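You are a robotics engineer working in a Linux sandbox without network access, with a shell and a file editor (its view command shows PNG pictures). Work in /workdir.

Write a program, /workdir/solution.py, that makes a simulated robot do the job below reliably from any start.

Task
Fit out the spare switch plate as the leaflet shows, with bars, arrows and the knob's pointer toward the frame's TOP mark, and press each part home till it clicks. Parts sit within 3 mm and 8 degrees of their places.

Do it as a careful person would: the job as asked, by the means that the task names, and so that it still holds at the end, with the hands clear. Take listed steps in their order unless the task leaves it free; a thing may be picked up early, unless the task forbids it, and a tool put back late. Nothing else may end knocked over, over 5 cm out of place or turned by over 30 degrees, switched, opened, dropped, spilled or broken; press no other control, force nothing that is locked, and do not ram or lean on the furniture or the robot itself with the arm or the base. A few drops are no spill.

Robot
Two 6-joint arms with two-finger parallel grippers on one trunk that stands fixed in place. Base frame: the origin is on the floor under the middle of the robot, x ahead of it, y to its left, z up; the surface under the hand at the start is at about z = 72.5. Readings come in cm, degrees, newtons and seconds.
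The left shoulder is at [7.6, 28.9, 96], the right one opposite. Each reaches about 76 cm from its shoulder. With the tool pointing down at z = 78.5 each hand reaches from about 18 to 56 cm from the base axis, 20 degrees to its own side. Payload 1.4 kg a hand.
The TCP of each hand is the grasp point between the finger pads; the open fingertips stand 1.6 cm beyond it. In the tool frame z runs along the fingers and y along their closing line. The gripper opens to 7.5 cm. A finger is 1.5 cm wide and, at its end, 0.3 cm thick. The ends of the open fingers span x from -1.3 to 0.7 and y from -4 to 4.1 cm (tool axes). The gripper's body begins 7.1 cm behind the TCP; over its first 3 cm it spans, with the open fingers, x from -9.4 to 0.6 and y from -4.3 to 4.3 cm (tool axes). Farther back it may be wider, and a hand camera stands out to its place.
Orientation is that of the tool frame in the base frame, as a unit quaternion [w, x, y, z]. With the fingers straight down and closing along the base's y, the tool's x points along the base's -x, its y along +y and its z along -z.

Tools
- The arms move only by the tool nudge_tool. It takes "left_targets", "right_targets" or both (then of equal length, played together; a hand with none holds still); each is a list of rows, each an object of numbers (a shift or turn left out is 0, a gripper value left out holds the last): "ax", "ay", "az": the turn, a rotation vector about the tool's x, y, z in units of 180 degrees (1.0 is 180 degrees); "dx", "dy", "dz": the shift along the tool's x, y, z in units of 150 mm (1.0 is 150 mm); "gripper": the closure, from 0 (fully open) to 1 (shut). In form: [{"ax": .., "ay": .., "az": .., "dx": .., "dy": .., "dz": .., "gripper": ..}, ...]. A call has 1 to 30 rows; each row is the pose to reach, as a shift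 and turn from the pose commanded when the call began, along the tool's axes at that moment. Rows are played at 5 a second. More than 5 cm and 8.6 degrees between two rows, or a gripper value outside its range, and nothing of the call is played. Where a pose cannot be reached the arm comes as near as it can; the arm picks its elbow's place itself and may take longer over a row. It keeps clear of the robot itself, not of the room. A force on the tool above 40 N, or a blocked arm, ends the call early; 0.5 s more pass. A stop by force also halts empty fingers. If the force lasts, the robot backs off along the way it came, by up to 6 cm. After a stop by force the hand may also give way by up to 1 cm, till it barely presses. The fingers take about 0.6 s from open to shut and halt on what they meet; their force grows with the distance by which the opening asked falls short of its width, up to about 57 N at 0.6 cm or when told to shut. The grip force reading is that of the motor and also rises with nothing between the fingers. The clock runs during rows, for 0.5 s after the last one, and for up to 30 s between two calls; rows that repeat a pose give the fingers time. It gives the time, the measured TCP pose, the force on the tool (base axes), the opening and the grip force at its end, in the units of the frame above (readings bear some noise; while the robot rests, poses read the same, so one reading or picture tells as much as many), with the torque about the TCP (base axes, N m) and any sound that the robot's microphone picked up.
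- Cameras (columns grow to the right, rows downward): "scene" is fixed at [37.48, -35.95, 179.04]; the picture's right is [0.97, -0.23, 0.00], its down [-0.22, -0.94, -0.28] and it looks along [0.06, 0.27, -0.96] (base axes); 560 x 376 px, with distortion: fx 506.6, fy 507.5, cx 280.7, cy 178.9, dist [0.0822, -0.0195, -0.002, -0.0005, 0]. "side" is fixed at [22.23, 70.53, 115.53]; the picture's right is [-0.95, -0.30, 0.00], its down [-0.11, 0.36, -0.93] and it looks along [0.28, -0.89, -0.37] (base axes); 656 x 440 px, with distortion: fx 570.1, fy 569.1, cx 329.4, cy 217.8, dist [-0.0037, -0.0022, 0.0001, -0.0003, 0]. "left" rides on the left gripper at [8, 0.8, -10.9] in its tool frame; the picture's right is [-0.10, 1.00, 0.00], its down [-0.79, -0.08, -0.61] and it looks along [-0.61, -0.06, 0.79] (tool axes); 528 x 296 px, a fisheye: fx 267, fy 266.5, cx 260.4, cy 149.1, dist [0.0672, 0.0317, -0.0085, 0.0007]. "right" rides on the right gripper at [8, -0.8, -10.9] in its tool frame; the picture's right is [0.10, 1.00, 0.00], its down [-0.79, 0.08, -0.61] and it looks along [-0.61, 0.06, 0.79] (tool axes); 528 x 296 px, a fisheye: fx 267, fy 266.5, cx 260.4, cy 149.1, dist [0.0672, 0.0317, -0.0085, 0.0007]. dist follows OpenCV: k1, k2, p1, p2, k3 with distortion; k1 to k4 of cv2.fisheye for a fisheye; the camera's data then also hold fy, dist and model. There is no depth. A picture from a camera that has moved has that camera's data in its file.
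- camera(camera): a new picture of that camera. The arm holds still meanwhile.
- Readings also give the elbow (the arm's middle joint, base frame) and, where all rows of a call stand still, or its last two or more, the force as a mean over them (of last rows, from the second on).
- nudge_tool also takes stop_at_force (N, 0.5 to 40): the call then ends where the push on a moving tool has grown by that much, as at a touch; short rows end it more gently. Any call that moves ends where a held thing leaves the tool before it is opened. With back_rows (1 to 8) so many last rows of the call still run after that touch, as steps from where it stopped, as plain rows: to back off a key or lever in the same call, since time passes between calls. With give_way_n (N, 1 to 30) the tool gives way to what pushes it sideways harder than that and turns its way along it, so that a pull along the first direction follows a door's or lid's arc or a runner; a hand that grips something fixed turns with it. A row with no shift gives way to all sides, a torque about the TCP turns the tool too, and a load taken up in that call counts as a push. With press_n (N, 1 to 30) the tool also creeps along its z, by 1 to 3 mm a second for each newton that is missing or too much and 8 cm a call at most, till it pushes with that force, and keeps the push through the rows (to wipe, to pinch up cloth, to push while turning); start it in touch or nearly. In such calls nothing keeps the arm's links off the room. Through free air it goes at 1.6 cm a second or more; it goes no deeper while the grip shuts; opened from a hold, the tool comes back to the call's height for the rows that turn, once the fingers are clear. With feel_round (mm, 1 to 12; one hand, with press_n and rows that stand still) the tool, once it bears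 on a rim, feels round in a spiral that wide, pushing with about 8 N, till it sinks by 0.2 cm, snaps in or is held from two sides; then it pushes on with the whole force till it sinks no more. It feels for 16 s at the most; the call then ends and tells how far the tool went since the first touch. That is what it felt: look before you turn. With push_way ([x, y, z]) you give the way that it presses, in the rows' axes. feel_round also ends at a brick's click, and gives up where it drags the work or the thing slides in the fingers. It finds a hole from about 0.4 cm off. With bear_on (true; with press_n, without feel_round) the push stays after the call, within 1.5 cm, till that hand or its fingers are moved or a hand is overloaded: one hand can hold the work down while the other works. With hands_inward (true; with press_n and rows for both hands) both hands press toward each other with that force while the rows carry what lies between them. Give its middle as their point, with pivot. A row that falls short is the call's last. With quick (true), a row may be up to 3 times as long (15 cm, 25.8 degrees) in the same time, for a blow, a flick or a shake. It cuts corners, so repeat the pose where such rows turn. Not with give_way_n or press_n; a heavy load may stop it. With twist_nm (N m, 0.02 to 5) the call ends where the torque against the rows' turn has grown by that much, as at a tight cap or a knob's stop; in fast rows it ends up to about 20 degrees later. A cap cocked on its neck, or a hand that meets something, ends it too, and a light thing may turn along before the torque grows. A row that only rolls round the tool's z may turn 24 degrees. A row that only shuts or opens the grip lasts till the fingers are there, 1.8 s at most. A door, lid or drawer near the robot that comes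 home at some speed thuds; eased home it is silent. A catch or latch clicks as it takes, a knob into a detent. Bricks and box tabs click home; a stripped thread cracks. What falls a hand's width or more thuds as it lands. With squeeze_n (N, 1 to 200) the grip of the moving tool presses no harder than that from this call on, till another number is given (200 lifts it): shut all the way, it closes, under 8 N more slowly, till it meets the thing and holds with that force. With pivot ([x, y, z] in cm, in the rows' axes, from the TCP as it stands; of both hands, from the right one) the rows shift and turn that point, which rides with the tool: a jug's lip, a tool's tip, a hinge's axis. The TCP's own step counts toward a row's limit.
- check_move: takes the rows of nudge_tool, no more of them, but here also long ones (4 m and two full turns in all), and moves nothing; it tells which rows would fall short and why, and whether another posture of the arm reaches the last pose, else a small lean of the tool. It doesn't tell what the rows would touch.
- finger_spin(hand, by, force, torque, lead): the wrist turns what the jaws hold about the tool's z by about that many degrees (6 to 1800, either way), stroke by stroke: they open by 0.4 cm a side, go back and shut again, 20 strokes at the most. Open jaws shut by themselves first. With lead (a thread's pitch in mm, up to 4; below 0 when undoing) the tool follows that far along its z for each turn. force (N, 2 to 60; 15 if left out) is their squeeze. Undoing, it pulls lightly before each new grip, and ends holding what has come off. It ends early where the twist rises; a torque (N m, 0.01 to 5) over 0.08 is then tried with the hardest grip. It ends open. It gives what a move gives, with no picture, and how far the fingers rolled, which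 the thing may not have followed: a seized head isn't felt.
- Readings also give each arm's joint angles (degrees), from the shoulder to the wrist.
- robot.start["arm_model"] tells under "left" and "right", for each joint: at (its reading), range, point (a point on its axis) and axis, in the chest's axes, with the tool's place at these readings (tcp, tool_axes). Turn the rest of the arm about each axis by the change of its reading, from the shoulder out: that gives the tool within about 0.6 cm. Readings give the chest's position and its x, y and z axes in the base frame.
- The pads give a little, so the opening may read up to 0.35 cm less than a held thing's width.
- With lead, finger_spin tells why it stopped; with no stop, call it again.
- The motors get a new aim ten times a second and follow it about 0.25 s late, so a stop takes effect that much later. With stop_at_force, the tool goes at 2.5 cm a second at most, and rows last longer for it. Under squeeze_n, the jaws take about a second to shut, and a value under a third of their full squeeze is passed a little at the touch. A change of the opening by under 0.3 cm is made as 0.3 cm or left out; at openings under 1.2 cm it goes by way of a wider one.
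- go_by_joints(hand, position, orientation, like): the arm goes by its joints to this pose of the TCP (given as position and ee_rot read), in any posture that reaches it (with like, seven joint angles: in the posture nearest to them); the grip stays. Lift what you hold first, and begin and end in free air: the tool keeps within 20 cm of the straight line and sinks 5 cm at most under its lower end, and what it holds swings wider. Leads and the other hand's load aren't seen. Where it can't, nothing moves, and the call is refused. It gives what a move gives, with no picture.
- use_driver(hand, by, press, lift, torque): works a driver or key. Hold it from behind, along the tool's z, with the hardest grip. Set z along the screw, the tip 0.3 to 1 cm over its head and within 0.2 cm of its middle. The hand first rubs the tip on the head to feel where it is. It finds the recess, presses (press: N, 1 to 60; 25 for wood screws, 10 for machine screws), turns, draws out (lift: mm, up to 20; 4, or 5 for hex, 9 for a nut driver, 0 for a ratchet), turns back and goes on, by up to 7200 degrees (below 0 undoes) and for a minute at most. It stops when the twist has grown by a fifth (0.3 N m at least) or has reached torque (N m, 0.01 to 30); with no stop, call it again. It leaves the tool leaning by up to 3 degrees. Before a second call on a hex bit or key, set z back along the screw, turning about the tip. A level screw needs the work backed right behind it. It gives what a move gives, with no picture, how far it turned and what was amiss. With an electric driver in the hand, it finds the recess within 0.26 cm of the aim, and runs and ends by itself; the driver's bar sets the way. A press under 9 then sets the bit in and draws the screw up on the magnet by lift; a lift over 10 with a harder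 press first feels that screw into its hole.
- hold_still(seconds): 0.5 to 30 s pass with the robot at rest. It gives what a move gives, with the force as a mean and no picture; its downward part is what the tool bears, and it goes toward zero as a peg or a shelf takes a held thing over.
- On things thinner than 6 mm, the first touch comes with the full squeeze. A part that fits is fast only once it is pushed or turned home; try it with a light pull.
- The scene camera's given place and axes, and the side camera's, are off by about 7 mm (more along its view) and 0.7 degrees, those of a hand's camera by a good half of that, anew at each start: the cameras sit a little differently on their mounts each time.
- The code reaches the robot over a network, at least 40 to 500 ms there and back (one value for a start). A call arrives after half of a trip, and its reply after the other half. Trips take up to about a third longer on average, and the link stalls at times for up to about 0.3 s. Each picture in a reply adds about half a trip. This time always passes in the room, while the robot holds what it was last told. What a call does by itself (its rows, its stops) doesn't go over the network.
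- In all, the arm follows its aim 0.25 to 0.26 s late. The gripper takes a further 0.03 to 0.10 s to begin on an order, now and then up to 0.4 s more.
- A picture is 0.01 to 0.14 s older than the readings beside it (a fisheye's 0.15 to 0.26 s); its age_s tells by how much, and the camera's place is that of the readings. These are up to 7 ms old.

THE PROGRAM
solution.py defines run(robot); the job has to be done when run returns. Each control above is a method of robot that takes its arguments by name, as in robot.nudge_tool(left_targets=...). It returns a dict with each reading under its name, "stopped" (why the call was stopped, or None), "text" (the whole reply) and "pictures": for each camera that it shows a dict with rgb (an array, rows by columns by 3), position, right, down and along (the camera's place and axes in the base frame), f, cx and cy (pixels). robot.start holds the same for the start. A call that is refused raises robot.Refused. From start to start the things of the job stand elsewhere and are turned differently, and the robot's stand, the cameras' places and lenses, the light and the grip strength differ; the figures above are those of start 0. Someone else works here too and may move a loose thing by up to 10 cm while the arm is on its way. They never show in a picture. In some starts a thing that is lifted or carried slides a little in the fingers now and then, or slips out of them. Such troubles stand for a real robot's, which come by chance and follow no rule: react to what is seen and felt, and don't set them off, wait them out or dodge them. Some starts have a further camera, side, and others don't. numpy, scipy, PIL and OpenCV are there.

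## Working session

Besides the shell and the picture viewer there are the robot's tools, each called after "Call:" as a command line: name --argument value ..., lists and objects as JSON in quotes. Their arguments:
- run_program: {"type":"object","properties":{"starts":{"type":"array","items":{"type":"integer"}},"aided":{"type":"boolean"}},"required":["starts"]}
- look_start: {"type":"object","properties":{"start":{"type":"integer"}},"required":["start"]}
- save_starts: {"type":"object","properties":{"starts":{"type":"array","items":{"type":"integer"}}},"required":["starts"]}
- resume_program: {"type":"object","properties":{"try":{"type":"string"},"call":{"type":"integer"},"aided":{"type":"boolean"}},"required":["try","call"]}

Start 0 reads:
t: 0.0
left_position: [32.27, 8.82, 95.56]
left_ee_rot: [0.003, 0.001, 1.0, 0.001]
left_contact_force: [-0.2, 0.1, -0.1]
left_ft_torque: [0.0, -0.03, -0.03]
left_gripper_width: 7.49
left_grip_force: 0.0
left_joint angles: [34.7, 22.2, 0.0, 83.5, 74.1, 90.2, 34.6]
left_elbow: [15.81, 23.2, 120.38]
right_position: [28.98, -56.32, 95.48]
right_ee_rot: [-0.001, 0.002, 1.0, -0.006]
right_contact_force: [0.5, -0.2, 0.3]
right_ft_torque: [-0.02, 0.0, 0.0]
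right_gripper_width: 7.49
right_grip_force: 0.1
right_joint angles: [-43.6, 23.6, 0.0, 81.7, 74.3, 90.6, -43.4]
right_elbow: [15.11, -38.72, 120.19]
chest position: [-0.0, 0.01, 96.0]
chest axes: [[1.0, 0.0, 0.0], [0.0, 1.0, 0.0], [0.0, 0.0, 1.0]]
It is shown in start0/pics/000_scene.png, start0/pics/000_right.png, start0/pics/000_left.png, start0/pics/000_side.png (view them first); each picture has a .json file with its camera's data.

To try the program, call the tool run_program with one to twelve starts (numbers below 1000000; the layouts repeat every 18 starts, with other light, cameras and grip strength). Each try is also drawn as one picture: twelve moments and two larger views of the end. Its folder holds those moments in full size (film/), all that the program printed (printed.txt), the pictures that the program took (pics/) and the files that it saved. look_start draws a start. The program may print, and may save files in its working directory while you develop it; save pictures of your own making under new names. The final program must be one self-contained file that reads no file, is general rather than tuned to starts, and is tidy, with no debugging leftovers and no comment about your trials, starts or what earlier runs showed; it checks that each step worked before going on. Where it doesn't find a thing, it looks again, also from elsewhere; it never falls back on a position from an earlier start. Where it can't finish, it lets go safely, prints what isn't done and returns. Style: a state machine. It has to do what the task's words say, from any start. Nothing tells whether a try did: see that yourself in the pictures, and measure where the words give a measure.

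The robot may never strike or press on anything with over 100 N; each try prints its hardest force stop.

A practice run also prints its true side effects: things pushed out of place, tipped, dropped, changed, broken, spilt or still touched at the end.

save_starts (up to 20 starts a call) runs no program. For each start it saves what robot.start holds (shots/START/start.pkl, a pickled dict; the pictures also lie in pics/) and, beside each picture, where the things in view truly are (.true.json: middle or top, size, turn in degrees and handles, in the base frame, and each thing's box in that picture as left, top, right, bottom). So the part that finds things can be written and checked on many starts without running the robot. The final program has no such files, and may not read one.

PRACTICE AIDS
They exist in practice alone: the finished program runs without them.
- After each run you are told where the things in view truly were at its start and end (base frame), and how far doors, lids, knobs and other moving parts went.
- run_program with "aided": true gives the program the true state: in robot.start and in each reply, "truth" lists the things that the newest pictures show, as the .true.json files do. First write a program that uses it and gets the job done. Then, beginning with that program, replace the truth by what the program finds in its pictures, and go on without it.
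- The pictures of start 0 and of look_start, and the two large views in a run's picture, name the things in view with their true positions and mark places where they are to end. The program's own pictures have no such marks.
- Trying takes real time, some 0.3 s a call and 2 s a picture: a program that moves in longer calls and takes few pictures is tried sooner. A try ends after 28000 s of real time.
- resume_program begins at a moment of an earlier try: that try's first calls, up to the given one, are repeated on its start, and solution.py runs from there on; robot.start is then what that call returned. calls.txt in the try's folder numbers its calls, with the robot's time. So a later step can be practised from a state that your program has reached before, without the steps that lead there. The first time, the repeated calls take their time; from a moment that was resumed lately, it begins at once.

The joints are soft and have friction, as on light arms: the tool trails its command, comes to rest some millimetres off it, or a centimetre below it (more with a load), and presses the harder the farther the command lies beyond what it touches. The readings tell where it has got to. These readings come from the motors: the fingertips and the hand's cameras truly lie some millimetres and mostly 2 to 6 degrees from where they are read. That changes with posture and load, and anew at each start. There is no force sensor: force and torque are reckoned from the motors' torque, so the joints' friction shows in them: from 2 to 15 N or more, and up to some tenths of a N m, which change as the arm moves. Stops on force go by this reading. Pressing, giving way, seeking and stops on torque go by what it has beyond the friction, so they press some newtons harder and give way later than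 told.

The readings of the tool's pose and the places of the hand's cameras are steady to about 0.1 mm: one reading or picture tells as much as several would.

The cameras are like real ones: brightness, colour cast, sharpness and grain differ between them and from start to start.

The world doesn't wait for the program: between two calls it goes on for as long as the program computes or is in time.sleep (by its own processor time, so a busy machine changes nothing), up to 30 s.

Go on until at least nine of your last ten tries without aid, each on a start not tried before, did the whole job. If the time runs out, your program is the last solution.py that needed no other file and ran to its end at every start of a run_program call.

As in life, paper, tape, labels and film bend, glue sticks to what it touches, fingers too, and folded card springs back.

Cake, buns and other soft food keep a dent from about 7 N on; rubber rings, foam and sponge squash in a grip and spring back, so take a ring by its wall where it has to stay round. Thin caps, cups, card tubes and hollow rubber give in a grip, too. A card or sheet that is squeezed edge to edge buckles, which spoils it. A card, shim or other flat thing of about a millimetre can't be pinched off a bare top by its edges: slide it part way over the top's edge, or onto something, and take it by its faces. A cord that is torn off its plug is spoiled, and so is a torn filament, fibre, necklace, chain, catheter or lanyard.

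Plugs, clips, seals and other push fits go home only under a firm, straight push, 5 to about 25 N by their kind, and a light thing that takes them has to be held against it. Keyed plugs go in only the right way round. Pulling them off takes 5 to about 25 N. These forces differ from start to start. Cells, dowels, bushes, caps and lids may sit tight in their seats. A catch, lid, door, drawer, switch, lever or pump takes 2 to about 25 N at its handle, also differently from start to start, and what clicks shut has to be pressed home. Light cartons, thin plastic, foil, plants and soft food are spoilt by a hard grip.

```bash
cd /workdir; ls -laR . | head -50; cat start0/pics/*.json; nproc; free -g; python3 -c "import cv2, scipy, numpy; print(cv2.__version__, scipy.__version__, numpy.__version__)"
```

```text
.:
total 16
drwxr-xr-x  4 agent agent 4096 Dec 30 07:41 .
drwxr-xr-x 22 root  root  4096 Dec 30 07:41 ..
drwxr-xr-x  2 agent agent 4096 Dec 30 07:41 pics
drwxr-xr-x  3 agent agent 4096 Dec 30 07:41 start0

./pics:
total 8
drwxr-xr-x 2 agent agent 4096 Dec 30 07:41 .
drwxr-xr-x 4 agent agent 4096 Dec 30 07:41 ..

./start0:
total 12
drwxr-xr-x 3 agent agent 4096 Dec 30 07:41 .
drwxr-xr-x 4 agent agent 4096 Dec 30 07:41 ..
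drwxr-xr-x 2 agent agent 4096 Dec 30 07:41 pics

./start0/pics:
total 1196
drwxr-xr-x 2 agent agent   4096 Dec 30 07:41 .
drwxr-xr-x 3 agent agent   4096 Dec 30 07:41 ..
-rw-r--r-- 1 agent agent    271 Jan  1  1970 000_left.json
-rw-r--r-- 1 agent agent 249650 Jan  1  1970 000_left.png
-rw-r--r-- 1 agent agent    272 Jan  1  1970 000_right.json
-rw-r--r-- 1 agent agent 235586 Jan  1  1970 000_right.png
-rw-r--r-- 1 agent agent    274 Jan  1  1970 000_scene.json
-rw-r--r-- 1 agent agent 350367 Jan  1  1970 000_scene.png
-rw-r--r-- 1 agent agent    277 Jan  1  1970 000_side.json
-rw-r--r-- 1 agent agent 358167 Jan  1  1970 000_side.png
{"position": [24.27, 9.56, 106.53], "right": [0.1003, 0.995, 0.0024], "down": [0.7834, -0.0804, 0.6163], "along": [0.6134, -0.0599, -0.7875], "f": 267.0, "cx": 260.4, "cy": 149.1, "fy": 266.5, "dist": [0.0672, 0.0317, -0.0085, 0.0007], "model": "fisheye", "age_s": 0.198}{"position": [20.99, -56.88, 106.33], "right": [-0.0934, 0.9955, -0.0117], "down": [0.7878, 0.081, 0.6106], "along": [0.6088, 0.0478, -0.7919], "f": 267.0, "cx": 260.4, "cy": 149.1, "fy": 266.5, "dist": [0.0672, 0.0317, -0.0085, 0.0007], "model": "fisheye", "age_s": 0.19}{"position": [37.48, -35.95, 179.04], "right": [0.974, -0.2268, 0.0], "down": [-0.2177, -0.9352, -0.2793], "along": [0.0633, 0.272, -0.9602], "f": 506.6, "cx": 280.7, "cy": 178.9, "fy": 507.5, "dist": [0.0822, -0.0195, -0.002, -0.0005, 0], "model": "radial", "age_s": 0.086}{"position": [22.23, 70.53, 115.53], "right": [-0.9546, -0.2979, 0.0], "down": [-0.1116, 0.3576, -0.9272], "along": [0.2762, -0.8851, -0.3746], "f": 570.1, "cx": 329.4, "cy": 217.8, "fy": 569.1, "dist": [-0.0037, -0.0022, 0.0001, -0.0003, 0], "model": "radial", "age_s": 0.105}2
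               total        used        free      shared  buff/cache   available
Mem:               3           0           3           0           0           3
Swap:              0           0           0
4.12.0 1.16.1 2.3.5
```

View /workdir/start0/pics/000_scene.png

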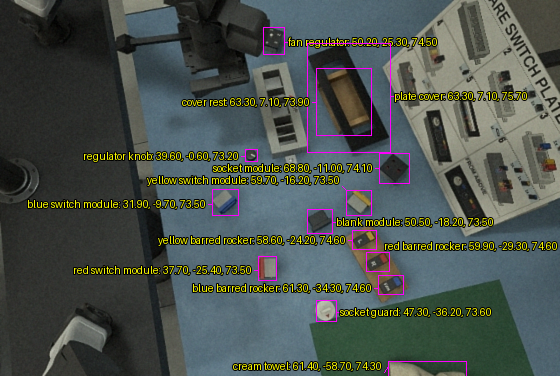

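View /workdir/start0/pics/000_right.png

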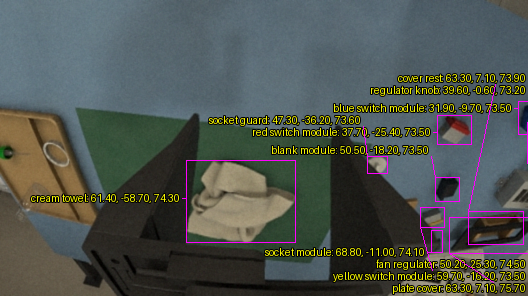

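View /workdir/start0/pics/000_left.png

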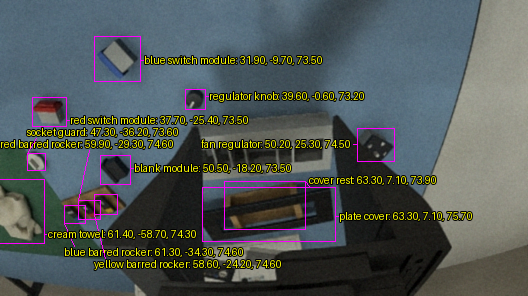

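View /workdir/start0/pics/000_side.png

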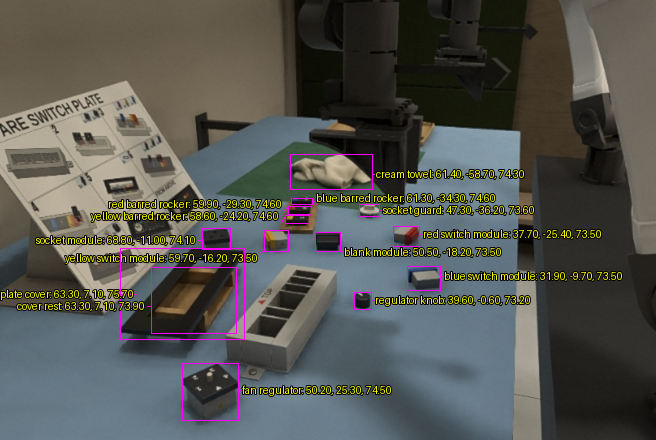

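Call:
save_starts --starts '[0,1,2,3,4,5,6,7,8,9,10,11,12,13,14,15,16,17]'

```text
shots/0: start.pkl, pics/000_scene.true.json, pics/000_right.true.json, pics/000_left.true.json, pics/000_side.true.json
shots/1: start.pkl, pics/000_scene.true.json, pics/000_right.true.json, pics/000_left.true.json, pics/000_side.true.json
shots/2: start.pkl, pics/000_scene.true.json, pics/000_right.true.json, pics/000_left.true.json, pics/000_side.true.json
shots/3: start.pkl, pics/000_scene.true.json, pics/000_right.true.json, pics/000_left.true.json, pics/000_side.true.json
shots/4: start.pkl, pics/000_scene.true.json, pics/000_right.true.json, pics/000_left.true.json, pics/000_side.true.json
shots/5: start.pkl, pics/000_scene.true.json, pics/000_right.true.json, pics/000_left.true.json, pics/000_side.true.json
shots/6: start.pkl, pics/000_scene.true.json, pics/000_right.true.json, pics/000_left.true.json, pics/000_side.true.json
shots/7: start.pkl, pics/000_scene.true.json, pics/000_right.true.json, pics/000_left.true.json, pics/000_side.true.json
shots/8: start.pkl, pics/000_scene.true.json, pics/000_right.true.json, pics/000_left.true.json, pics/000_side.true.json
shots/9: start.pkl, pics/000_scene.true.json, pics/000_right.true.json, pics/000_left.true.json, pics/000_side.true.json
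shots/10: start.pkl, pics/000_scene.true.json, pics/000_right.true.json, pics/000_left.true.json, pics/000_side.true.json
shots/11: start.pkl, pics/000_scene.true.json, pics/000_right.true.json, pics/000_left.true.json, pics/000_side.true.json
shots/12: start.pkl, pics/000_scene.true.json, pics/000_right.true.json, pics/000_left.true.json, pics/000_side.true.json
shots/13: start.pkl, pics/000_scene.true.json, pics/000_right.true.json, pics/000_left.true.json, pics/000_side.true.json
shots/14: start.pkl, pics/000_scene.true.json, pics/000_right.true.json, pics/000_left.true.json, pics/000_side.true.json
shots/15: start.pkl, pics/000_scene.true.json, pics/000_right.true.json, pics/000_left.true.json, pics/000_side.true.json
shots/16: start.pkl, pics/000_scene.true.json, pics/000_right.true.json, pics/000_left.true.json, pics/000_side.true.json
shots/17: start.pkl, pics/000_scene.true.json, pics/000_right.true.json, pics/000_left.true.json, pics/000_side.true.json
```

```bash
cd /workdir; ls shots/0 shots/0/pics; cat shots/0/pics/000_scene.true.json; python3 -c "
import pickle
s=pickle.load(open('shots/0/start.pkl','rb'))
for k,v in s.items():
    if k=='pictures':
        for c,p in v.items(): print(c,{kk:(vv.shape if kk=='rgb' else vv) for kk,vv in p.items()})
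    else: print(k,v)
"
```

```text
shots/0:
pics
start.pkl

shots/0/pics:
000_left.json
000_left.png
000_left.true.json
000_right.json
000_right.png
000_right.true.json
000_scene.json
000_scene.png
000_scene.true.json
000_side.json
000_side.png
000_side.true.json
{"time_s": 0.0, "things": [{"name": "socket module", "centre": [68.8, -11.0, 74.1], "size": [4.4, 4.5, 3.2], "yaw": -146.0, "tilt": 0, "foot_top_z": [72.5, 75.7], "box": [379, 153, 409, 183]}, {"name": "fan regulator", "centre": [50.2, 25.3, 74.5], "size": [4.4, 4.5, 4.1], "yaw": 58.0, "tilt": 0, "foot_top_z": [72.5, 76.6], "box": [263, 27, 284, 54]}, {"name": "blank module", "centre": [50.5, -18.2, 73.5], "size": [2.2, 4.5, 3.2], "yaw": 106.0, "tilt": 86, "foot_top_z": [72.3, 74.7], "box": [307, 209, 332, 233]}, {"name": "blue switch module", "centre": [31.9, -9.7, 73.5], "size": [2.2, 4.5, 3.6], "yaw": 118.0, "tilt": 86, "foot_top_z": [72.3, 74.8], "box": [212, 189, 238, 215]}, {"name": "blue barred rocker", "centre": [61.3, -34.3, 74.6], "size": [2.1, 4.4, 0.8], "yaw": -75.0, "tilt": 0, "foot_top_z": [74.2, 75.0], "box": [378, 275, 403, 294]}, {"name": "yellow switch module", "centre": [59.7, -16.2, 73.5], "size": [2.2, 4.5, 3.6], "yaw": -145.0, "tilt": 86, "foot_top_z": [72.3, 74.8], "box": [346, 190, 371, 215]}, {"name": "yellow barred rocker", "centre": [58.6, -24.2, 74.6], "size": [2.1, 4.4, 0.8], "yaw": -75.0, "tilt": 0, "foot_top_z": [74.2, 75.0], "box": [352, 230, 376, 249]}, {"name": "red switch module", "centre": [37.7, -25.4, 73.5], "size": [2.2, 4.5, 3.6], "yaw": -12.0, "tilt": 86, "foot_top_z": [72.3, 74.8], "box": [258, 256, 276, 280]}, {"name": "red barred rocker", "centre": [59.9, -29.3, 74.6], "size": [2.1, 4.4, 0.8], "yaw": -75.0, "tilt": 0, "foot_top_z": [74.2, 75.0], "box": [366, 252, 389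, 271]}, {"name": "regulator knob", "centre": [39.6, -0.6, 73.2], "size": [2.4, 2.4, 1.5], "yaw": -130.0, "tilt": 0, "foot_top_z": [72.5, 74.0], "box": [245, 149, 257, 161]}, {"name": "socket guard", "centre": [47.3, -36.2, 73.6], "size": [4.0, 4.0, 2.1], "yaw": -168.0, "tilt": 0, "foot_top_z": [72.5, 74.6], "box": [316, 300, 336, 321]}, {"name": "plate cover", "centre": [63.3, 7.1, 75.7], "size": [24.5, 8.9, 0.8], "yaw": -81.0, "tilt": 0, "foot_top_z": [75.3, 76.0], "box": [307, 43, 390, 152]}, {"name": "cover rest", "centre": [63.3, 7.1, 73.9], "size": [13.2, 9.2, 2.8], "yaw": -81.0, "tilt": 0, "foot_top_z": [72.5, 75.3], "box": [316, 68, 371, 135]}, {"name": "cream towel", "centre": [61.4, -58.7, 74.3], "corners": [[73.3, -70.0, 72.9], [74.4, -61.2, 72.8], [56.8, -48.4, 73.3], [50.8, -63.3, 73.0]], "top_z": 78.2, "own_corners": [[50.8, -63.3, 73.0], [60.0, -66.4, 73.0], [73.3, -70.0, 72.9], [52.8, -59.1, 78.2]], "lies_open": 0.32, "box": [388, 361, 466, 378]}]}stopped None
text t: 0.0
left_position: [32.27, 8.82, 95.56]
left_ee_rot: [0.003, 0.001, 1.0, 0.001]
left_contact_force: [-0.2, 0.1, -0.1]
left_ft_torque: [0.0, -0.03, -0.03]
left_gripper_width: 7.49
left_grip_force: 0.0
left_joint angles: [34.7, 22.2, 0.0, 83.5, 74.1, 90.2, 34.6]
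left_elbow: [15.81, 23.2, 120.38]
right_position: [28.98, -56.32, 95.48]
right_ee_rot: [-0.001, 0.002, 1.0, -0.006]
right_contact_force: [0.5, -0.2, 0.3]
right_ft_torque: [-0.02, 0.0, 0.0]
right_gripper_width: 7.49
right_grip_force: 0.1
right_joint angles: [-43.6, 23.6, 0.0, 81.7, 74.3, 90.6, -43.4]
right_elbow: [15.11, -38.72, 120.19]
chest position: [-0.0, 0.01, 96.0]
chest axes: [[1.0, 0.0, 0.0], [0.0, 1.0, 0.0], [0.0, 0.0, 1.0]]
t 0.0
left_position [32.27, 8.82, 95.56]
left_ee_rot [0.003, 0.001, 1.0, 0.001]
left_contact_force [-0.2, 0.1, -0.1]
left_ft_torque [0.0, -0.03, -0.03]
left_gripper_width 7.49
left_grip_force 0.0
left_joint angles [34.7, 22.2, 0.0, 83.5, 74.1, 90.2, 34.6]
left_elbow [15.81, 23.2, 120.38]
right_position [28.98, -56.32, 95.48]
right_ee_rot [-0.001, 0.002, 1.0, -0.006]
right_contact_force [0.5, -0.2, 0.3]
right_ft_torque [-0.02, 0.0, 0.0]
right_gripper_width 7.49
right_grip_force 0.1
right_joint angles [-43.6, 23.6, 0.0, 81.7, 74.3, 90.6, -43.4]
right_elbow [15.11, -38.72, 120.19]
chest position [-0.0, 0.01, 96.0]
chest axes [[1.0, 0.0, 0.0], [0.0, 1.0, 0.0], [0.0, 0.0, 1.0]]
scene {'position': array([ 37.48, -35.95, 179.04]), 'right': array([ 0.974 , -0.2268,  0.    ]), 'down': array([-0.2177, -0.9352, -0.2793]), 'along': array([ 0.0633,  0.272 , -0.9602]), 'f': 506.6, 'cx': 280.7, 'cy': 178.9, 'fy': 507.5, 'dist': array([ 0.0822, -0.0195, -0.002 , -0.0005,  0.    ]), 'model': 'radial', 'age_s': 0.086, 'rgb': (376, 560, 3)}
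right {'position': array([ 20.99, -56.88, 106.33]), 'right': array([-0.0934,  0.9955, -0.0117]), 'down': array([0.7878, 0.081 , 0.6106]), 'along': array([ 0.6088,  0.0478, -0.7919]), 'f': 267.0, 'cx': 260.4, 'cy': 149.1, 'fy': 266.5, 'dist': array([ 0.0672,  0.0317, -0.0085,  0.0007]), 'model': 'fisheye', 'age_s': 0.19, 'rgb': (296, 528, 3)}
left {'position': array([ 24.27,   9.56, 106.53]), 'right': array([0.1003, 0.995 , 0.0024]), 'down': array([ 0.7834, -0.0804,  0.6163]), 'along': array([ 0.6134, -0.0599, -0.7875]), 'f': 267.0, 'cx': 260.4, 'cy': 149.1, 'fy': 266.5, 'dist': array([ 0.0672,  0.0317, -0.0085,  0.0007]), 'model': 'fisheye', 'age_s': 0.198, 'rgb': (296, 528, 3)}
side {'position': array([ 22.23,  70.53, 115.53]), 'right': array([-0.9546, -0.2979,  0.    ]), 'down': array([-0.1116,  0.3576, -0.9272]), 'along': array([ 0.2762, -0.8851, -0.3746]), 'f': 570.1, 'cx': 329.4, 'cy': 217.8, 'fy': 569.1, 'dist': array([-0.0037, -0.0022,  0.0001, -0.0003,  0.    ]), 'model': 'radial', 'age_s': 0.105, 'rgb': (440, 656, 3)}
arm_model {'left': {'at': [34.74, 22.18, 0.0, 83.49, 74.12, 90.21, 34.64], 'range': [[-148.0, 173.0], [-88.0, 118.0], [0.0, 0.0], [2.0, 175.0], [-88.0, 88.0], [2.0, 178.0], [-118.0, 118.0]], 'point': [[6.0, 30.0, -4.09], [7.64, 28.86, 0.0], [7.64, 28.86, 0.0], [15.83, 23.18, 24.45], [36.55, 8.82, 23.61], [39.82, 6.55, 16.22], [36.59, 8.81, 12.68]], 'axis': [[0.0, 0.0, -1.0], [0.5698, 0.8218, 0.0], [0.0, 0.0, 0.0], [0.5698, 0.8218, 0.0], [0.5698, 0.8218, 0.0], [0.8218, -0.5698, 0.0038], [-0.0052, -0.0009, 1.0]], 'slides': [False, False, False, False, False, False, False], 'tcp': [32.26, 8.82, -0.44], 'tool_axes': [[-1.0, 0.0017, -0.0052], [0.0017, 1.0, 0.0009], [0.0052, 0.0009, -1.0]]}, 'right': {'at': [-43.6, 23.6, 0.0, 81.7, 74.25, 90.57, -43.44],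 'range': [[-148.0, 173.0], [-88.0, 118.0], [0.0, 0.0], [2.0, 175.0], [-88.0, 88.0], [2.0, 178.0], [-118.0, 118.0]], 'point': [[6.0, -30.0, -4.09], [7.45, -31.38, 0.0], [7.45, -31.38, 0.0], [15.1, -38.67, 24.19], [33.36, -56.06, 23.52], [36.26, -58.82, 16.15], [33.4, -56.14, 12.59]], 'axis': [[0.0, 0.0, 1.0], [0.6896, 0.7241, 0.0], [0.0, 0.0, 0.0], [0.6896, 0.7241, 0.0], [0.6896, 0.7241, 0.0], [-0.7241, 0.6896, -0.0078], [-0.0012, -0.0126, -0.9999]], 'slides': [False, False, False, False, False, False, False], 'tcp': [28.98, -56.3, -0.51], 'tool_axes': [[-1.0, 0.0029, 0.0012], [0.0029, 0.9999, -0.0126], [-0.0012, -0.0126, -0.9999]]}}
```

```bash
cd /workdir; mkdir -p v; cat > mont.py <<'E'
import pickle,numpy as np,cv2,sys
def load(i): return pickle.load(open(f'shots/{i}/start.pkl','rb'))
for g in range(3):
    ims=[]
    for i in range(g*6,g*6+6):
        s=load(i); p=s['pictures']['scene']['rgb']; print(i,p.shape,list(s['pictures']), s['left_position'], s['right_position'], s['chest position'], s['pictures']['scene']['position'], s['pictures']['left']['rgb'].shape)
        im=cv2.resize(p[...,::-1],(800,540),interpolation=cv2.INTER_CUBIC)
        cv2.putText(im,str(i),(10,30),0,1,(0,255,255),2)
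        ims.append(im)
    cv2.imwrite(f'v/m{g}.png',np.vstack([np.hstack(ims[0:2]),np.hstack(ims[2:4]),np.hstack(ims[4:6])]))
E
python3 mont.py
```

```text
0 (376, 560, 3) ['scene', 'right', 'left', 'side'] [32.27, 8.82, 95.56] [28.98, -56.32, 95.48] [-0.0, 0.01, 96.0] [ 37.48 -35.95 179.04] (296, 528, 3)
1 (376, 560, 3) ['scene', 'right', 'left', 'side'] [26.98, 3.46, 95.81] [34.49, -30.96, 98.63] [0.0, 0.01, 96.03] [ 74.04   1.45 176.45] (296, 528, 3)
2 (376, 560, 3) ['scene', 'right', 'left', 'side'] [30.45, 13.53, 95.5] [25.45, -9.66, 101.97] [0.0, 0.01, 95.99] [ 36.11  35.16 180.99] (296, 528, 3)
3 (376, 560, 3) ['scene', 'right', 'left', 'side'] [26.76, 5.43, 100.72] [24.06, -48.48, 99.89] [-0.0, 0.0, 96.01] [ 34.4   18.01 178.14] (296, 528, 3)
4 (376, 560, 3) ['scene', 'right', 'left', 'side'] [31.62, 10.52, 95.54] [30.03, -55.4, 95.53] [0.01, -0.0, 96.0] [ 23.61 -36.59 173.65] (296, 528, 3)
5 (376, 560, 3) ['scene', 'right', 'left', 'side'] [29.81, 14.74, 99.92] [34.5, -19.13, 95.47] [0.0, -0.01, 95.99] [ 66.77   3.34 178.09] (296, 528, 3)
6 (376, 560, 3) ['scene', 'right', 'left', 'side'] [32.31, 8.68, 95.58] [31.07, -54.47, 95.56] [-0.01, 0.01, 95.98] [ 27.03 -16.86 180.78] (296, 528, 3)
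7 (376, 560, 3) ['scene', 'right', 'left', 'side'] [35.6, 17.19, 95.52] [26.42, -46.29, 100.45] [-0.0, -0.01, 96.0] [ 30.63 -23.51 178.58] (296, 528, 3)
8 (376, 560, 3) ['scene', 'right', 'left', 'side'] [33.4, 20.96, 95.48] [28.88, -42.13, 95.34] [0.0, 0.01, 96.0] [ 27.59 -30.96 181.5 ] (296, 528, 3)
9 (376, 560, 3) ['scene', 'right', 'left', 'side'] [30.5, 13.37, 95.56] [33.99, -50.82, 95.42] [0.01, 0.01, 96.0] [ 24.32 -33.45 176.65] (296, 528, 3)
10 (376, 560, 3) ['scene', 'right', 'left', 'side'] [27.18, 3.15, 95.56] [34.4, -30.93, 95.49] [-0.01, 0.01, 96.0] [ 18.43  31.57 203.13] (296, 528, 3)
11 (376, 560, 3) ['scene', 'right', 'left', 'side'] [25.22, 10.28, 101.86] [34.51, -19.5, 95.48] [0.0, 0.02, 95.99] [ 36.19   8.21 179.79] (296, 528, 3)
12 (376, 560, 3) ['scene', 'right', 'left', 'side'] [26.68, 6.18, 99.15] [23.51, -48.66, 100.43] [0.01, 0.0, 96.01] [ 34.27 -22.33 181.98] (296, 528, 3)
13 (376, 560, 3) ['scene', 'right', 'left', 'side'] [36.11, 30.04, 95.43] [29.26, -41.0, 95.2] [0.01, 0.0, 96.0] [ 39.48  -8.49 183.77] (296, 528, 3)
14 (376, 560, 3) ['scene', 'right', 'left', 'side'] [26.78, 5.01, 100.66] [28.55, -17.29, 99.1] [0.0, -0.0, 96.0] [ 38.24 -20.29 176.31] (296, 528, 3)
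15 (376, 560, 3) ['scene', 'right', 'left', 'side'] [32.66, 7.63, 95.67] [23.0, -49.47, 98.78] [0.02, 0.0, 96.01] [ 10.09 -43.74 204.44] (296, 528, 3)
16 (376, 560, 3) ['scene', 'right', 'left', 'side'] [26.63, 5.92, 99.86] [36.46, -28.33, 95.48] [-0.01, 0.0, 96.0] [ 75.36  -3.4  172.08] (296, 528, 3)
17 (376, 560, 3) ['scene', 'right', 'left', 'side'] [31.33, 10.95, 95.49] [37.83, -20.01, 95.42] [0.02, 0.01, 96.0] [ 76.97  13.9  176.71] (296, 528, 3)
```

View /workdir/v/m0.png

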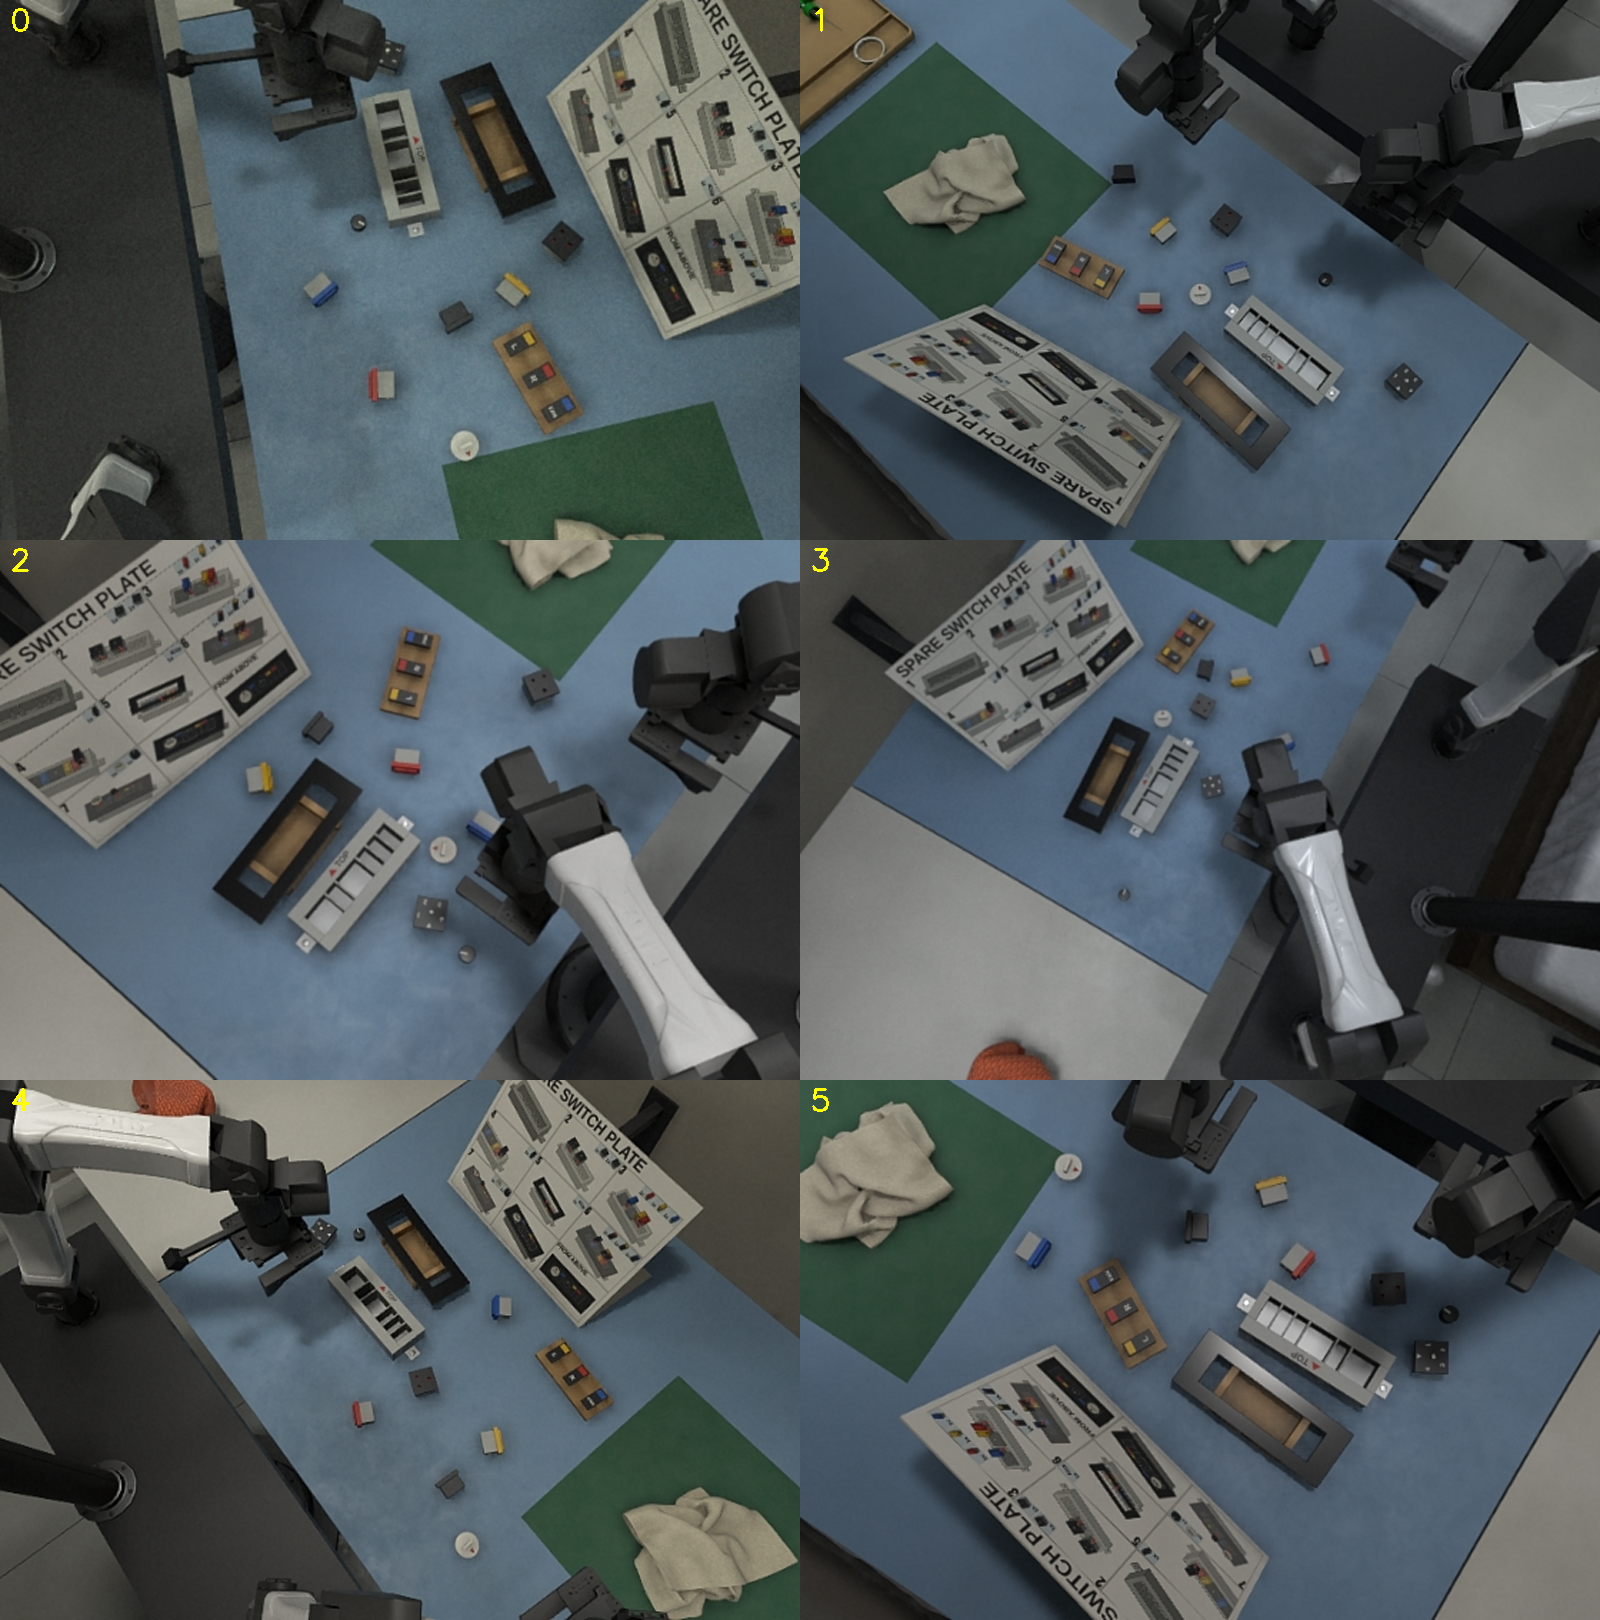

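View /workdir/v/m1.png

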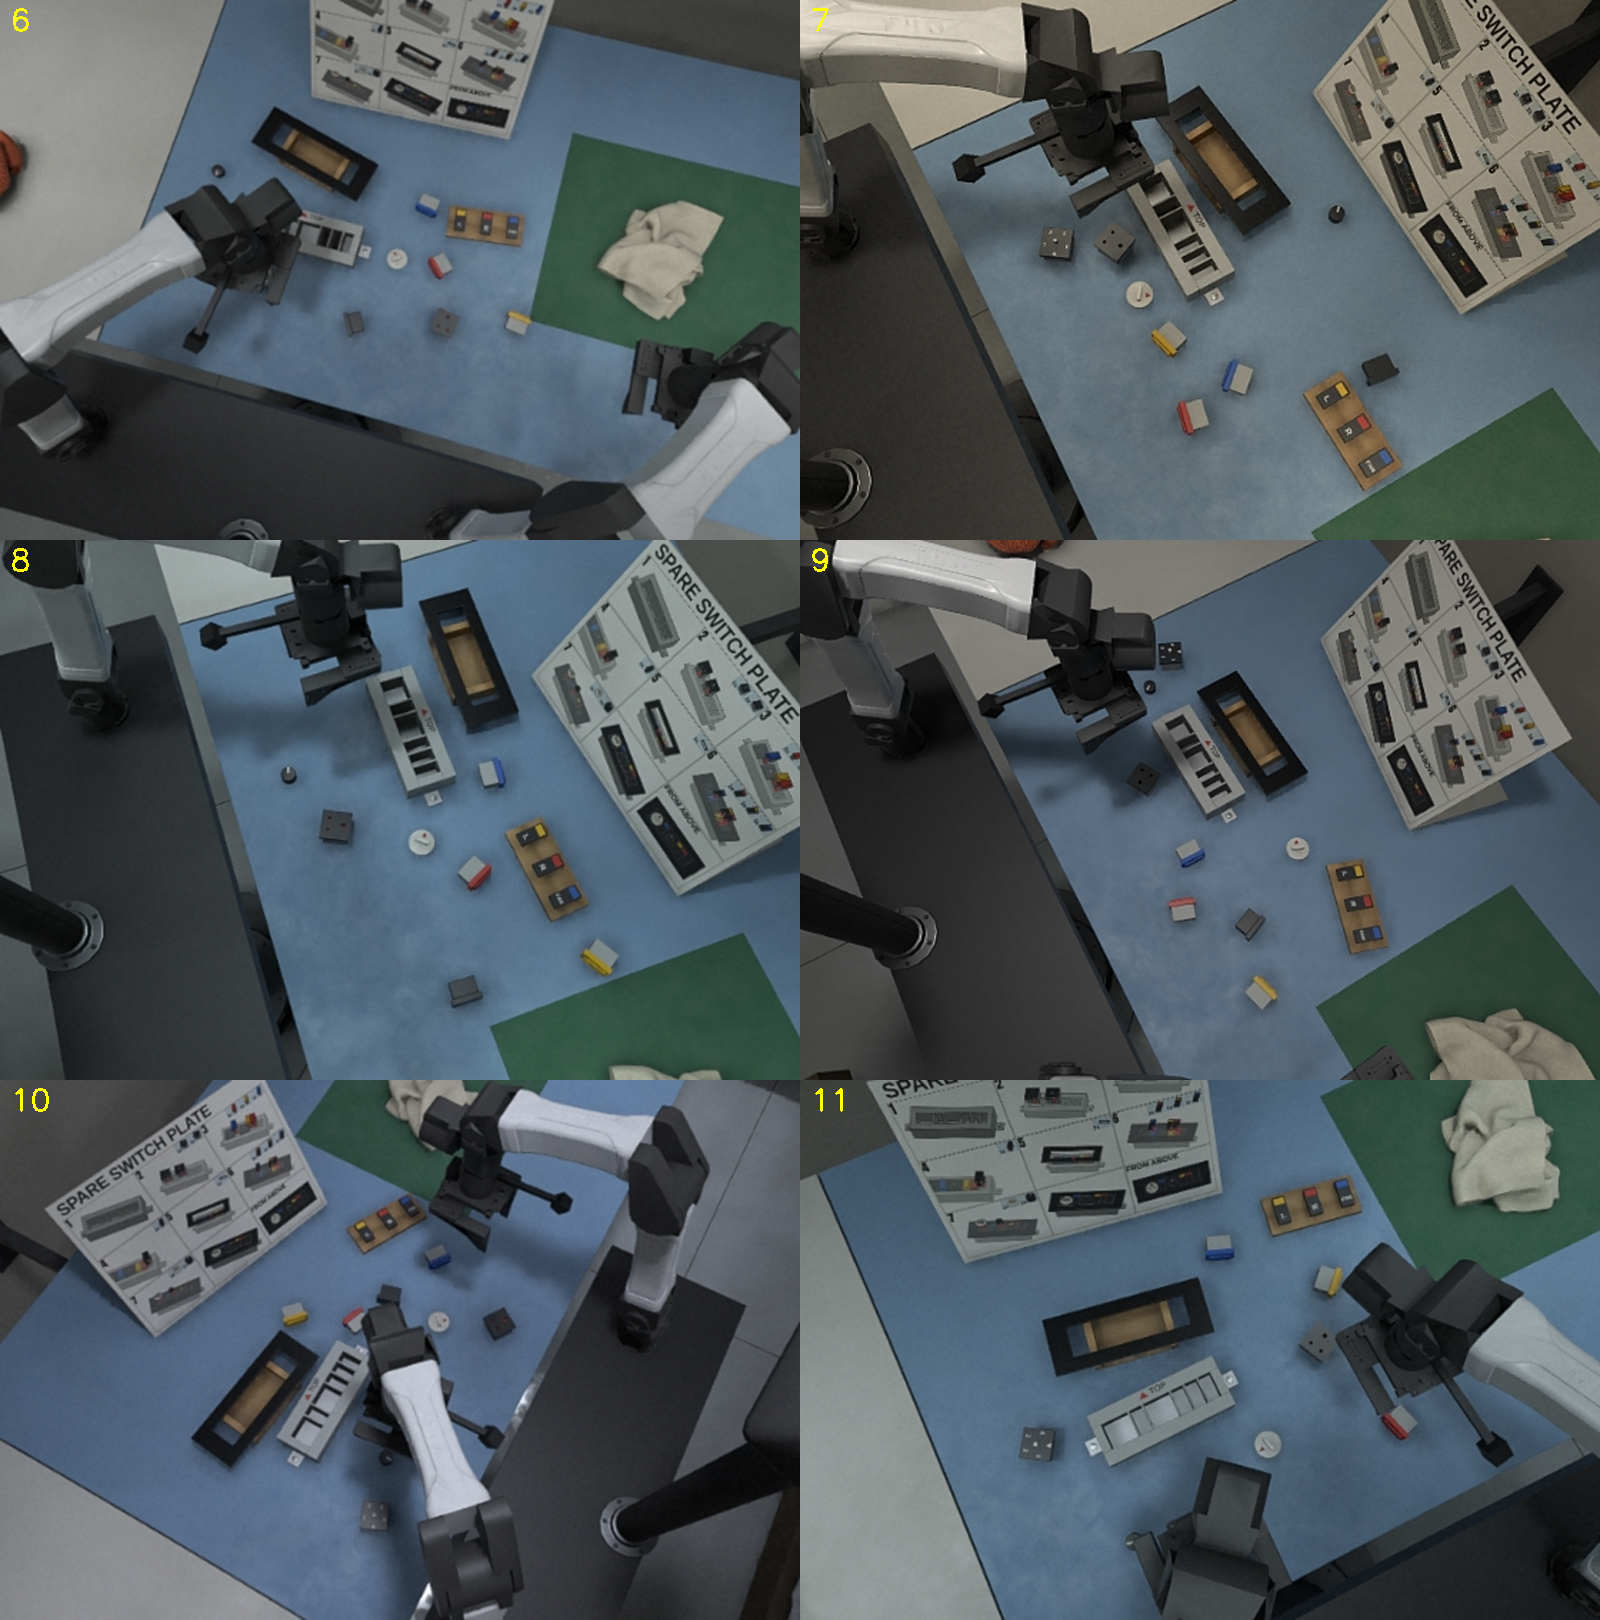

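```bash
cd /workdir; python3 -c "
import json,glob
for i in range(18):
    T={}
    for f in glob.glob(f'shots/{i}/pics/*.true.json'):
        for t in json.load(open(f))['things']: T[t['name']]=t
    print(i, ' | '.join(f\"{n.replace(' module','').replace(' barred','').replace('switch','sw').replace('regulator','reg')} {t['centre'][0]:.0f},{t['centre'][1]:.0f},{t['centre'][2]:.1f} y{t.get('yaw',0):.0f} t{t.get('tilt')}\" for n,t in sorted(T.items()) if 'towel' not in n and 'rest' not in n))
"
```

```text
0 blank 50,-18,73.5 y106 t86 | blue rocker 61,-34,74.6 y-75 t0 | blue sw 32,-10,73.5 y118 t86 | fan reg 50,25,74.5 y58 t0 | plate cover 63,7,75.7 y-81 t0 | red rocker 60,-29,74.6 y-75 t0 | red sw 38,-25,73.5 y-12 t86 | reg knob 40,-1,73.2 y-130 t0 | socket guard 47,-36,73.6 y-168 t0 | socket 69,-11,74.1 y-146 t0 | yellow rocker 59,-24,74.6 y-75 t0 | yellow sw 60,-16,73.5 y-145 t86
1 blank 46,-42,73.5 y-137 t86 | blue rocker 66,-41,74.6 y-77 t0 | blue sw 47,-12,73.5 y58 t86 | fan reg 44,22,74.5 y-97 t0 | plate cover 67,-0,75.7 y-92 t0 | red rocker 65,-36,74.6 y-77 t0 | red sw 62,-21,73.5 y-140 t86 | reg knob 37,1,73.2 y-98 t0 | rocker board 65,-36,73.5 y-77 t0 | socket guard 54,-15,73.6 y136 t0 | socket 40,-20,74.1 y91 t0 | yellow rocker 64,-31,74.6 y-77 t0 | yellow sw 50,-28,73.5 y82 t86
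2 blank 73,8,73.5 y-178 t86 | blue rocker 70,-14,74.6 y-65 t0 | blue sw 43,4,73.5 y-85 t86 | fan reg 41,20,74.5 y29 t0 | plate cover 64,24,75.7 y-86 t0 | red rocker 68,-9,74.6 y-65 t0 | red sw 59,4,73.5 y-57 t86 | reg knob 34,21,73.2 y-62 t0 | socket guard 46,11,73.6 y-60 t0 | socket 50,-19,74.1 y60 t0 | yellow rocker 66,-4,74.6 y-65 t0 | yellow sw 74,20,73.5 y49 t86
3 blank 58,-26,73.5 y16 t86 | blue rocker 65,-35,74.6 y-96 t0 | blue sw 34,-19,73.5 y-40 t86 | fan reg 43,-2,74.5 y-136 t0 | plate cover 64,7,75.7 y-85 t0 | red rocker 65,-29,74.6 y-96 t0 | red sw 36,-41,73.5 y45 t86 | reg knob 48,27,73.2 y-166 t0 | socket guard 60,-11,73.6 y-150 t0 | socket 54,-17,74.1 y-89 t0 | yellow rocker 66,-24,74.6 y-96 t0 | yellow sw 50,-28,73.5 y-50 t86
4 blank 38,-32,73.5 y-94 t86 | blue rocker 67,-37,74.6 y-97 t0 | blue sw 67,-12,73.5 y-43 t86 | fan reg 50,23,74.5 y-161 t0 | plate cover 62,7,75.7 y-96 t0 | red rocker 68,-31,74.6 y-97 t0 | red sw 33,-12,73.5 y-28 t86 | reg knob 56,18,73.2 y-14 t0 | socket guard 33,-41,73.6 y-178 t0 | socket 45,-15,74.1 y-114 t0 | yellow rocker 69,-26,74.6 y-97 t0 | yellow sw 48,-31,73.5 y150 t86
5 blank 43,-15,73.5 y121 t86 | blue rocker 56,-22,74.6 y-118 t0 | blue sw 58,-34,73.5 y-90 t86 | fan reg 41,22,74.5 y-151 t0 | plate cover 60,6,75.7 y-94 t0 | red rocker 59,-18,74.6 y-118 t0 | red sw 39,-0,73.5 y-97 t86 | reg knob 34,22,73.2 y173 t0 | rocker board 59,-18,73.5 y-118 t0 | socket guard 45,-36,73.6 y11 t0 | socket 36,12,74.1 y35 t0 | yellow rocker 61,-13,74.6 y-118 t0 | yellow sw 32,-9,73.5 y47 t86
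6 blank 34,-6,73.5 y-60 t86 | blue rocker 60,-30,74.6 y-83 t0 | blue sw 60,-13,73.5 y-10 t86 | fan reg 38,14,74.5 y-72 t0 | plate cover 64,11,75.7 y-105 t0 | red rocker 59,-25,74.6 y-83 t0 | red sw 49,-19,73.5 y-46 t86 | reg knob 56,30,73.2 y101 t0 | socket guard 48,-10,73.6 y-51 t0 | socket 38,-22,74.1 y-98 t0 | yellow rocker 59,-20,74.6 y-83 t0 | yellow sw 42,-36,73.5 y172 t86
7 blank 63,-19,73.5 y82 t86 | blue rocker 56,-30,74.6 y-88 t0 | blue sw 45,-11,73.5 y-50 t86 | fan reg 31,19,74.5 y146 t0 | plate cover 59,20,75.7 y-84 t0 | red rocker 55,-24,74.6 y-88 t0 | red sw 37,-12,73.5 y-12 t86 | reg knob 71,4,73.2 y-46 t0 | rocker board 55,-24,73.5 y-88 t0 | socket guard 38,7,73.6 y-127 t0 | socket 39,15,74.1 y-156 t0 | yellow rocker 55,-19,74.6 y-88 t0 | yellow sw 39,-1,73.5 y16 t86
8 blank 42,-22,73.5 y87 t86 | blue rocker 60,-15,74.6 y-85 t0 | blue sw 58,7,73.5 y173 t86 | fan reg 46,34,74.5 y99 t0 | plate cover 62,27,75.7 y-92 t0 | red rocker 60,-10,74.6 y-85 t0 | red sw 50,-7,73.5 y116 t86 | reg knob 28,17,73.2 y-19 t0 | socket guard 44,0,73.6 y-42 t0 | socket 32,6,74.1 y-116 t0 | yellow rocker 60,-5,74.6 y-85 t0 | yellow sw 62,-25,73.5 y30 t86
9 blank 41,-22,73.5 y110 t86 | blue rocker 57,-33,74.6 y-109 t0 | blue sw 38,-6,73.5 y89 t86 | fan reg 55,30,74.5 y-115 t0 | plate cover 59,8,75.7 y-89 t0 | red rocker 58,-28,74.6 y-109 t0 | red sw 33,-14,73.5 y-110 t86 | reg knob 48,26,73.2 y127 t0 | rocker board 58,-28,73.5 y-109 t0 | socket guard 55,-15,73.6 y-22 t0 | socket 38,10,74.1 y118 t0 | yellow rocker 60,-23,74.6 y-109 t0 | yellow sw 37,-32,73.5 y-164 t86
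10 blank 49,-21,73.5 y-74 t86 | blue rocker 54,-39,74.6 y-118 t0 | blue sw 44,-32,73.5 y-35 t86 | fan reg 31,16,74.5 y23 t0 | plate cover 59,8,75.7 y-96 t0 | red rocker 57,-34,74.6 y-118 t0 | red sw 51,-13,73.5 y159 t86 | reg knob 34,6,73.2 y91 t0 | rocker board 57,-34,73.5 y-118 t0 | socket guard 38,-21,73.6 y133 t0 | socket 28,-25,74.1 y147 t0 | yellow rocker 59,-30,74.6 y-118 t0 | yellow sw 62,-9,73.5 y-41 t86
11 blank 42,-30,73.5 y66 t86 | blue rocker 66,-33,74.6 y-100 t0 | blue sw 67,-11,73.5 y-21 t86 | fan reg 52,26,74.5 y147 t0 | plate cover 62,7,75.7 y-100 t0 | red rocker 67,-28,74.6 y-100 t0 | red sw 31,-23,73.5 y-74 t86 | reg knob 33,19,73.2 y-11 t0 | rocker board 67,-28,73.5 y-100 t0 | socket guard 37,-4,73.6 y14 t0 | socket 47,-18,74.1 y-155 t0 | yellow rocker 68,-23,74.6 y-100 t0 | yellow sw 55,-24,73.5 y44 t86
12 blank 64,-13,73.5 y119 t86 | blue rocker 52,-36,74.6 y-84 t0 | blue sw 30,-13,73.5 y-89 t86 | fan reg 34,5,74.5 y138 t0 | plate cover 63,12,75.7 y-95 t0 | red rocker 52,-31,74.6 y-84 t0 | red sw 42,-15,73.5 y53 t86 | reg knob 46,36,73.2 y12 t0 | rocker board 52,-31,73.5 y-84 t0 | socket guard 61,-5,73.6 y36 t0 | socket 61,-37,74.1 y53 t0 | yellow rocker 51,-26,74.6 y-84 t0 | yellow sw 70,-32,73.5 y42 t86
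13 blank 30,4,73.5 y74 t86 | blue rocker 68,-14,74.6 y-78 t0 | blue sw 55,12,73.5 y-51 t86 | fan reg 55,46,74.5 y12 t0 | plate cover 60,28,75.7 y-90 t0 | red rocker 66,-8,74.6 y-78 t0 | red sw 69,6,73.5 y-164 t86 | reg knob 30,29,73.2 y128 t0 | socket guard 44,10,73.6 y38 t0 | socket 32,-9,74.1 y-7 t0 | yellow rocker 65,-3,74.6 y-78 t0 | yellow sw 38,20,73.5 y30 t86
14 blank 35,-36,73.5 y-152 t86 | blue rocker 64,-32,74.6 y-77 t0 | blue sw 51,-29,73.5 y119 t86 | fan reg 40,21,74.5 y-167 t0 | plate cover 60,10,75.7 y-107 t0 | red rocker 63,-26,74.6 y-77 t0 | red sw 35,-5,73.5 y121 t86 | reg knob 37,30,73.2 y-40 t0 | rocker board 63,-26,73.5 y-77 t0 | socket guard 50,-8,73.6 y65 t0 | socket 52,-21,74.1 y5 t0 | yellow rocker 62,-21,74.6 y-77 t0 | yellow sw 61,-11,73.5 y99 t86
15 blank 30,-32,73.5 y152 t86 | blue rocker 58,-39,74.6 y-110 t0 | blue sw 30,-9,73.5 y39 t86 | fan reg 41,13,74.5 y37 t0 | plate cover 62,-2,75.7 y-85 t0 | red rocker 60,-34,74.6 y-110 t0 | red sw 45,-31,73.5 y-52 t86 | reg knob 56,17,73.2 y-94 t0 | socket guard 67,-21,73.6 y-36 t0 | socket 33,-17,74.1 y-19 t0 | yellow rocker 62,-29,74.6 y-110 t0 | yellow sw 43,-20,73.5 y-83 t86
16 blank 44,-22,73.5 y-75 t86 | blue rocker 63,-36,74.6 y-90 t0 | blue sw 36,-14,73.5 y32 t86 | fan reg 38,0,74.5 y-28 t0 | plate cover 61,5,75.7 y-92 t0 | red rocker 63,-31,74.6 y-90 t0 | red sw 74,-33,73.5 y1 t86 | reg knob 43,20,73.2 y150 t0 | rocker board 63,-31,73.5 y-90 t0 | socket guard 52,-16,73.6 y-54 t0 | socket 52,-34,74.1 y98 t0 | yellow rocker 63,-26,74.6 y-90 t0 | yellow sw 60,-19,73.5 y-160 t86
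17 blank 29,-19,73.5 y8 t86 | blue rocker 52,-37,74.6 y-58 t0 | blue sw 44,-16,73.5 y-79 t86 | fan reg 34,14,74.5 y164 t0 | plate cover 61,16,75.7 y-79 t0 | red rocker 50,-32,74.6 y-58 t0 | red sw 59,-10,73.5 y33 t86 | reg knob 39,33,73.2 y-122 t0 | rocker board 50,-32,73.5 y-58 t0 | socket guard 27,-2,73.6 y-25 t0 | socket 51,-15,74.1 y165 t0 | yellow rocker 47,-28,74.6 y-58 t0 | yellow sw 39,3,73.5 y-48 t86
```

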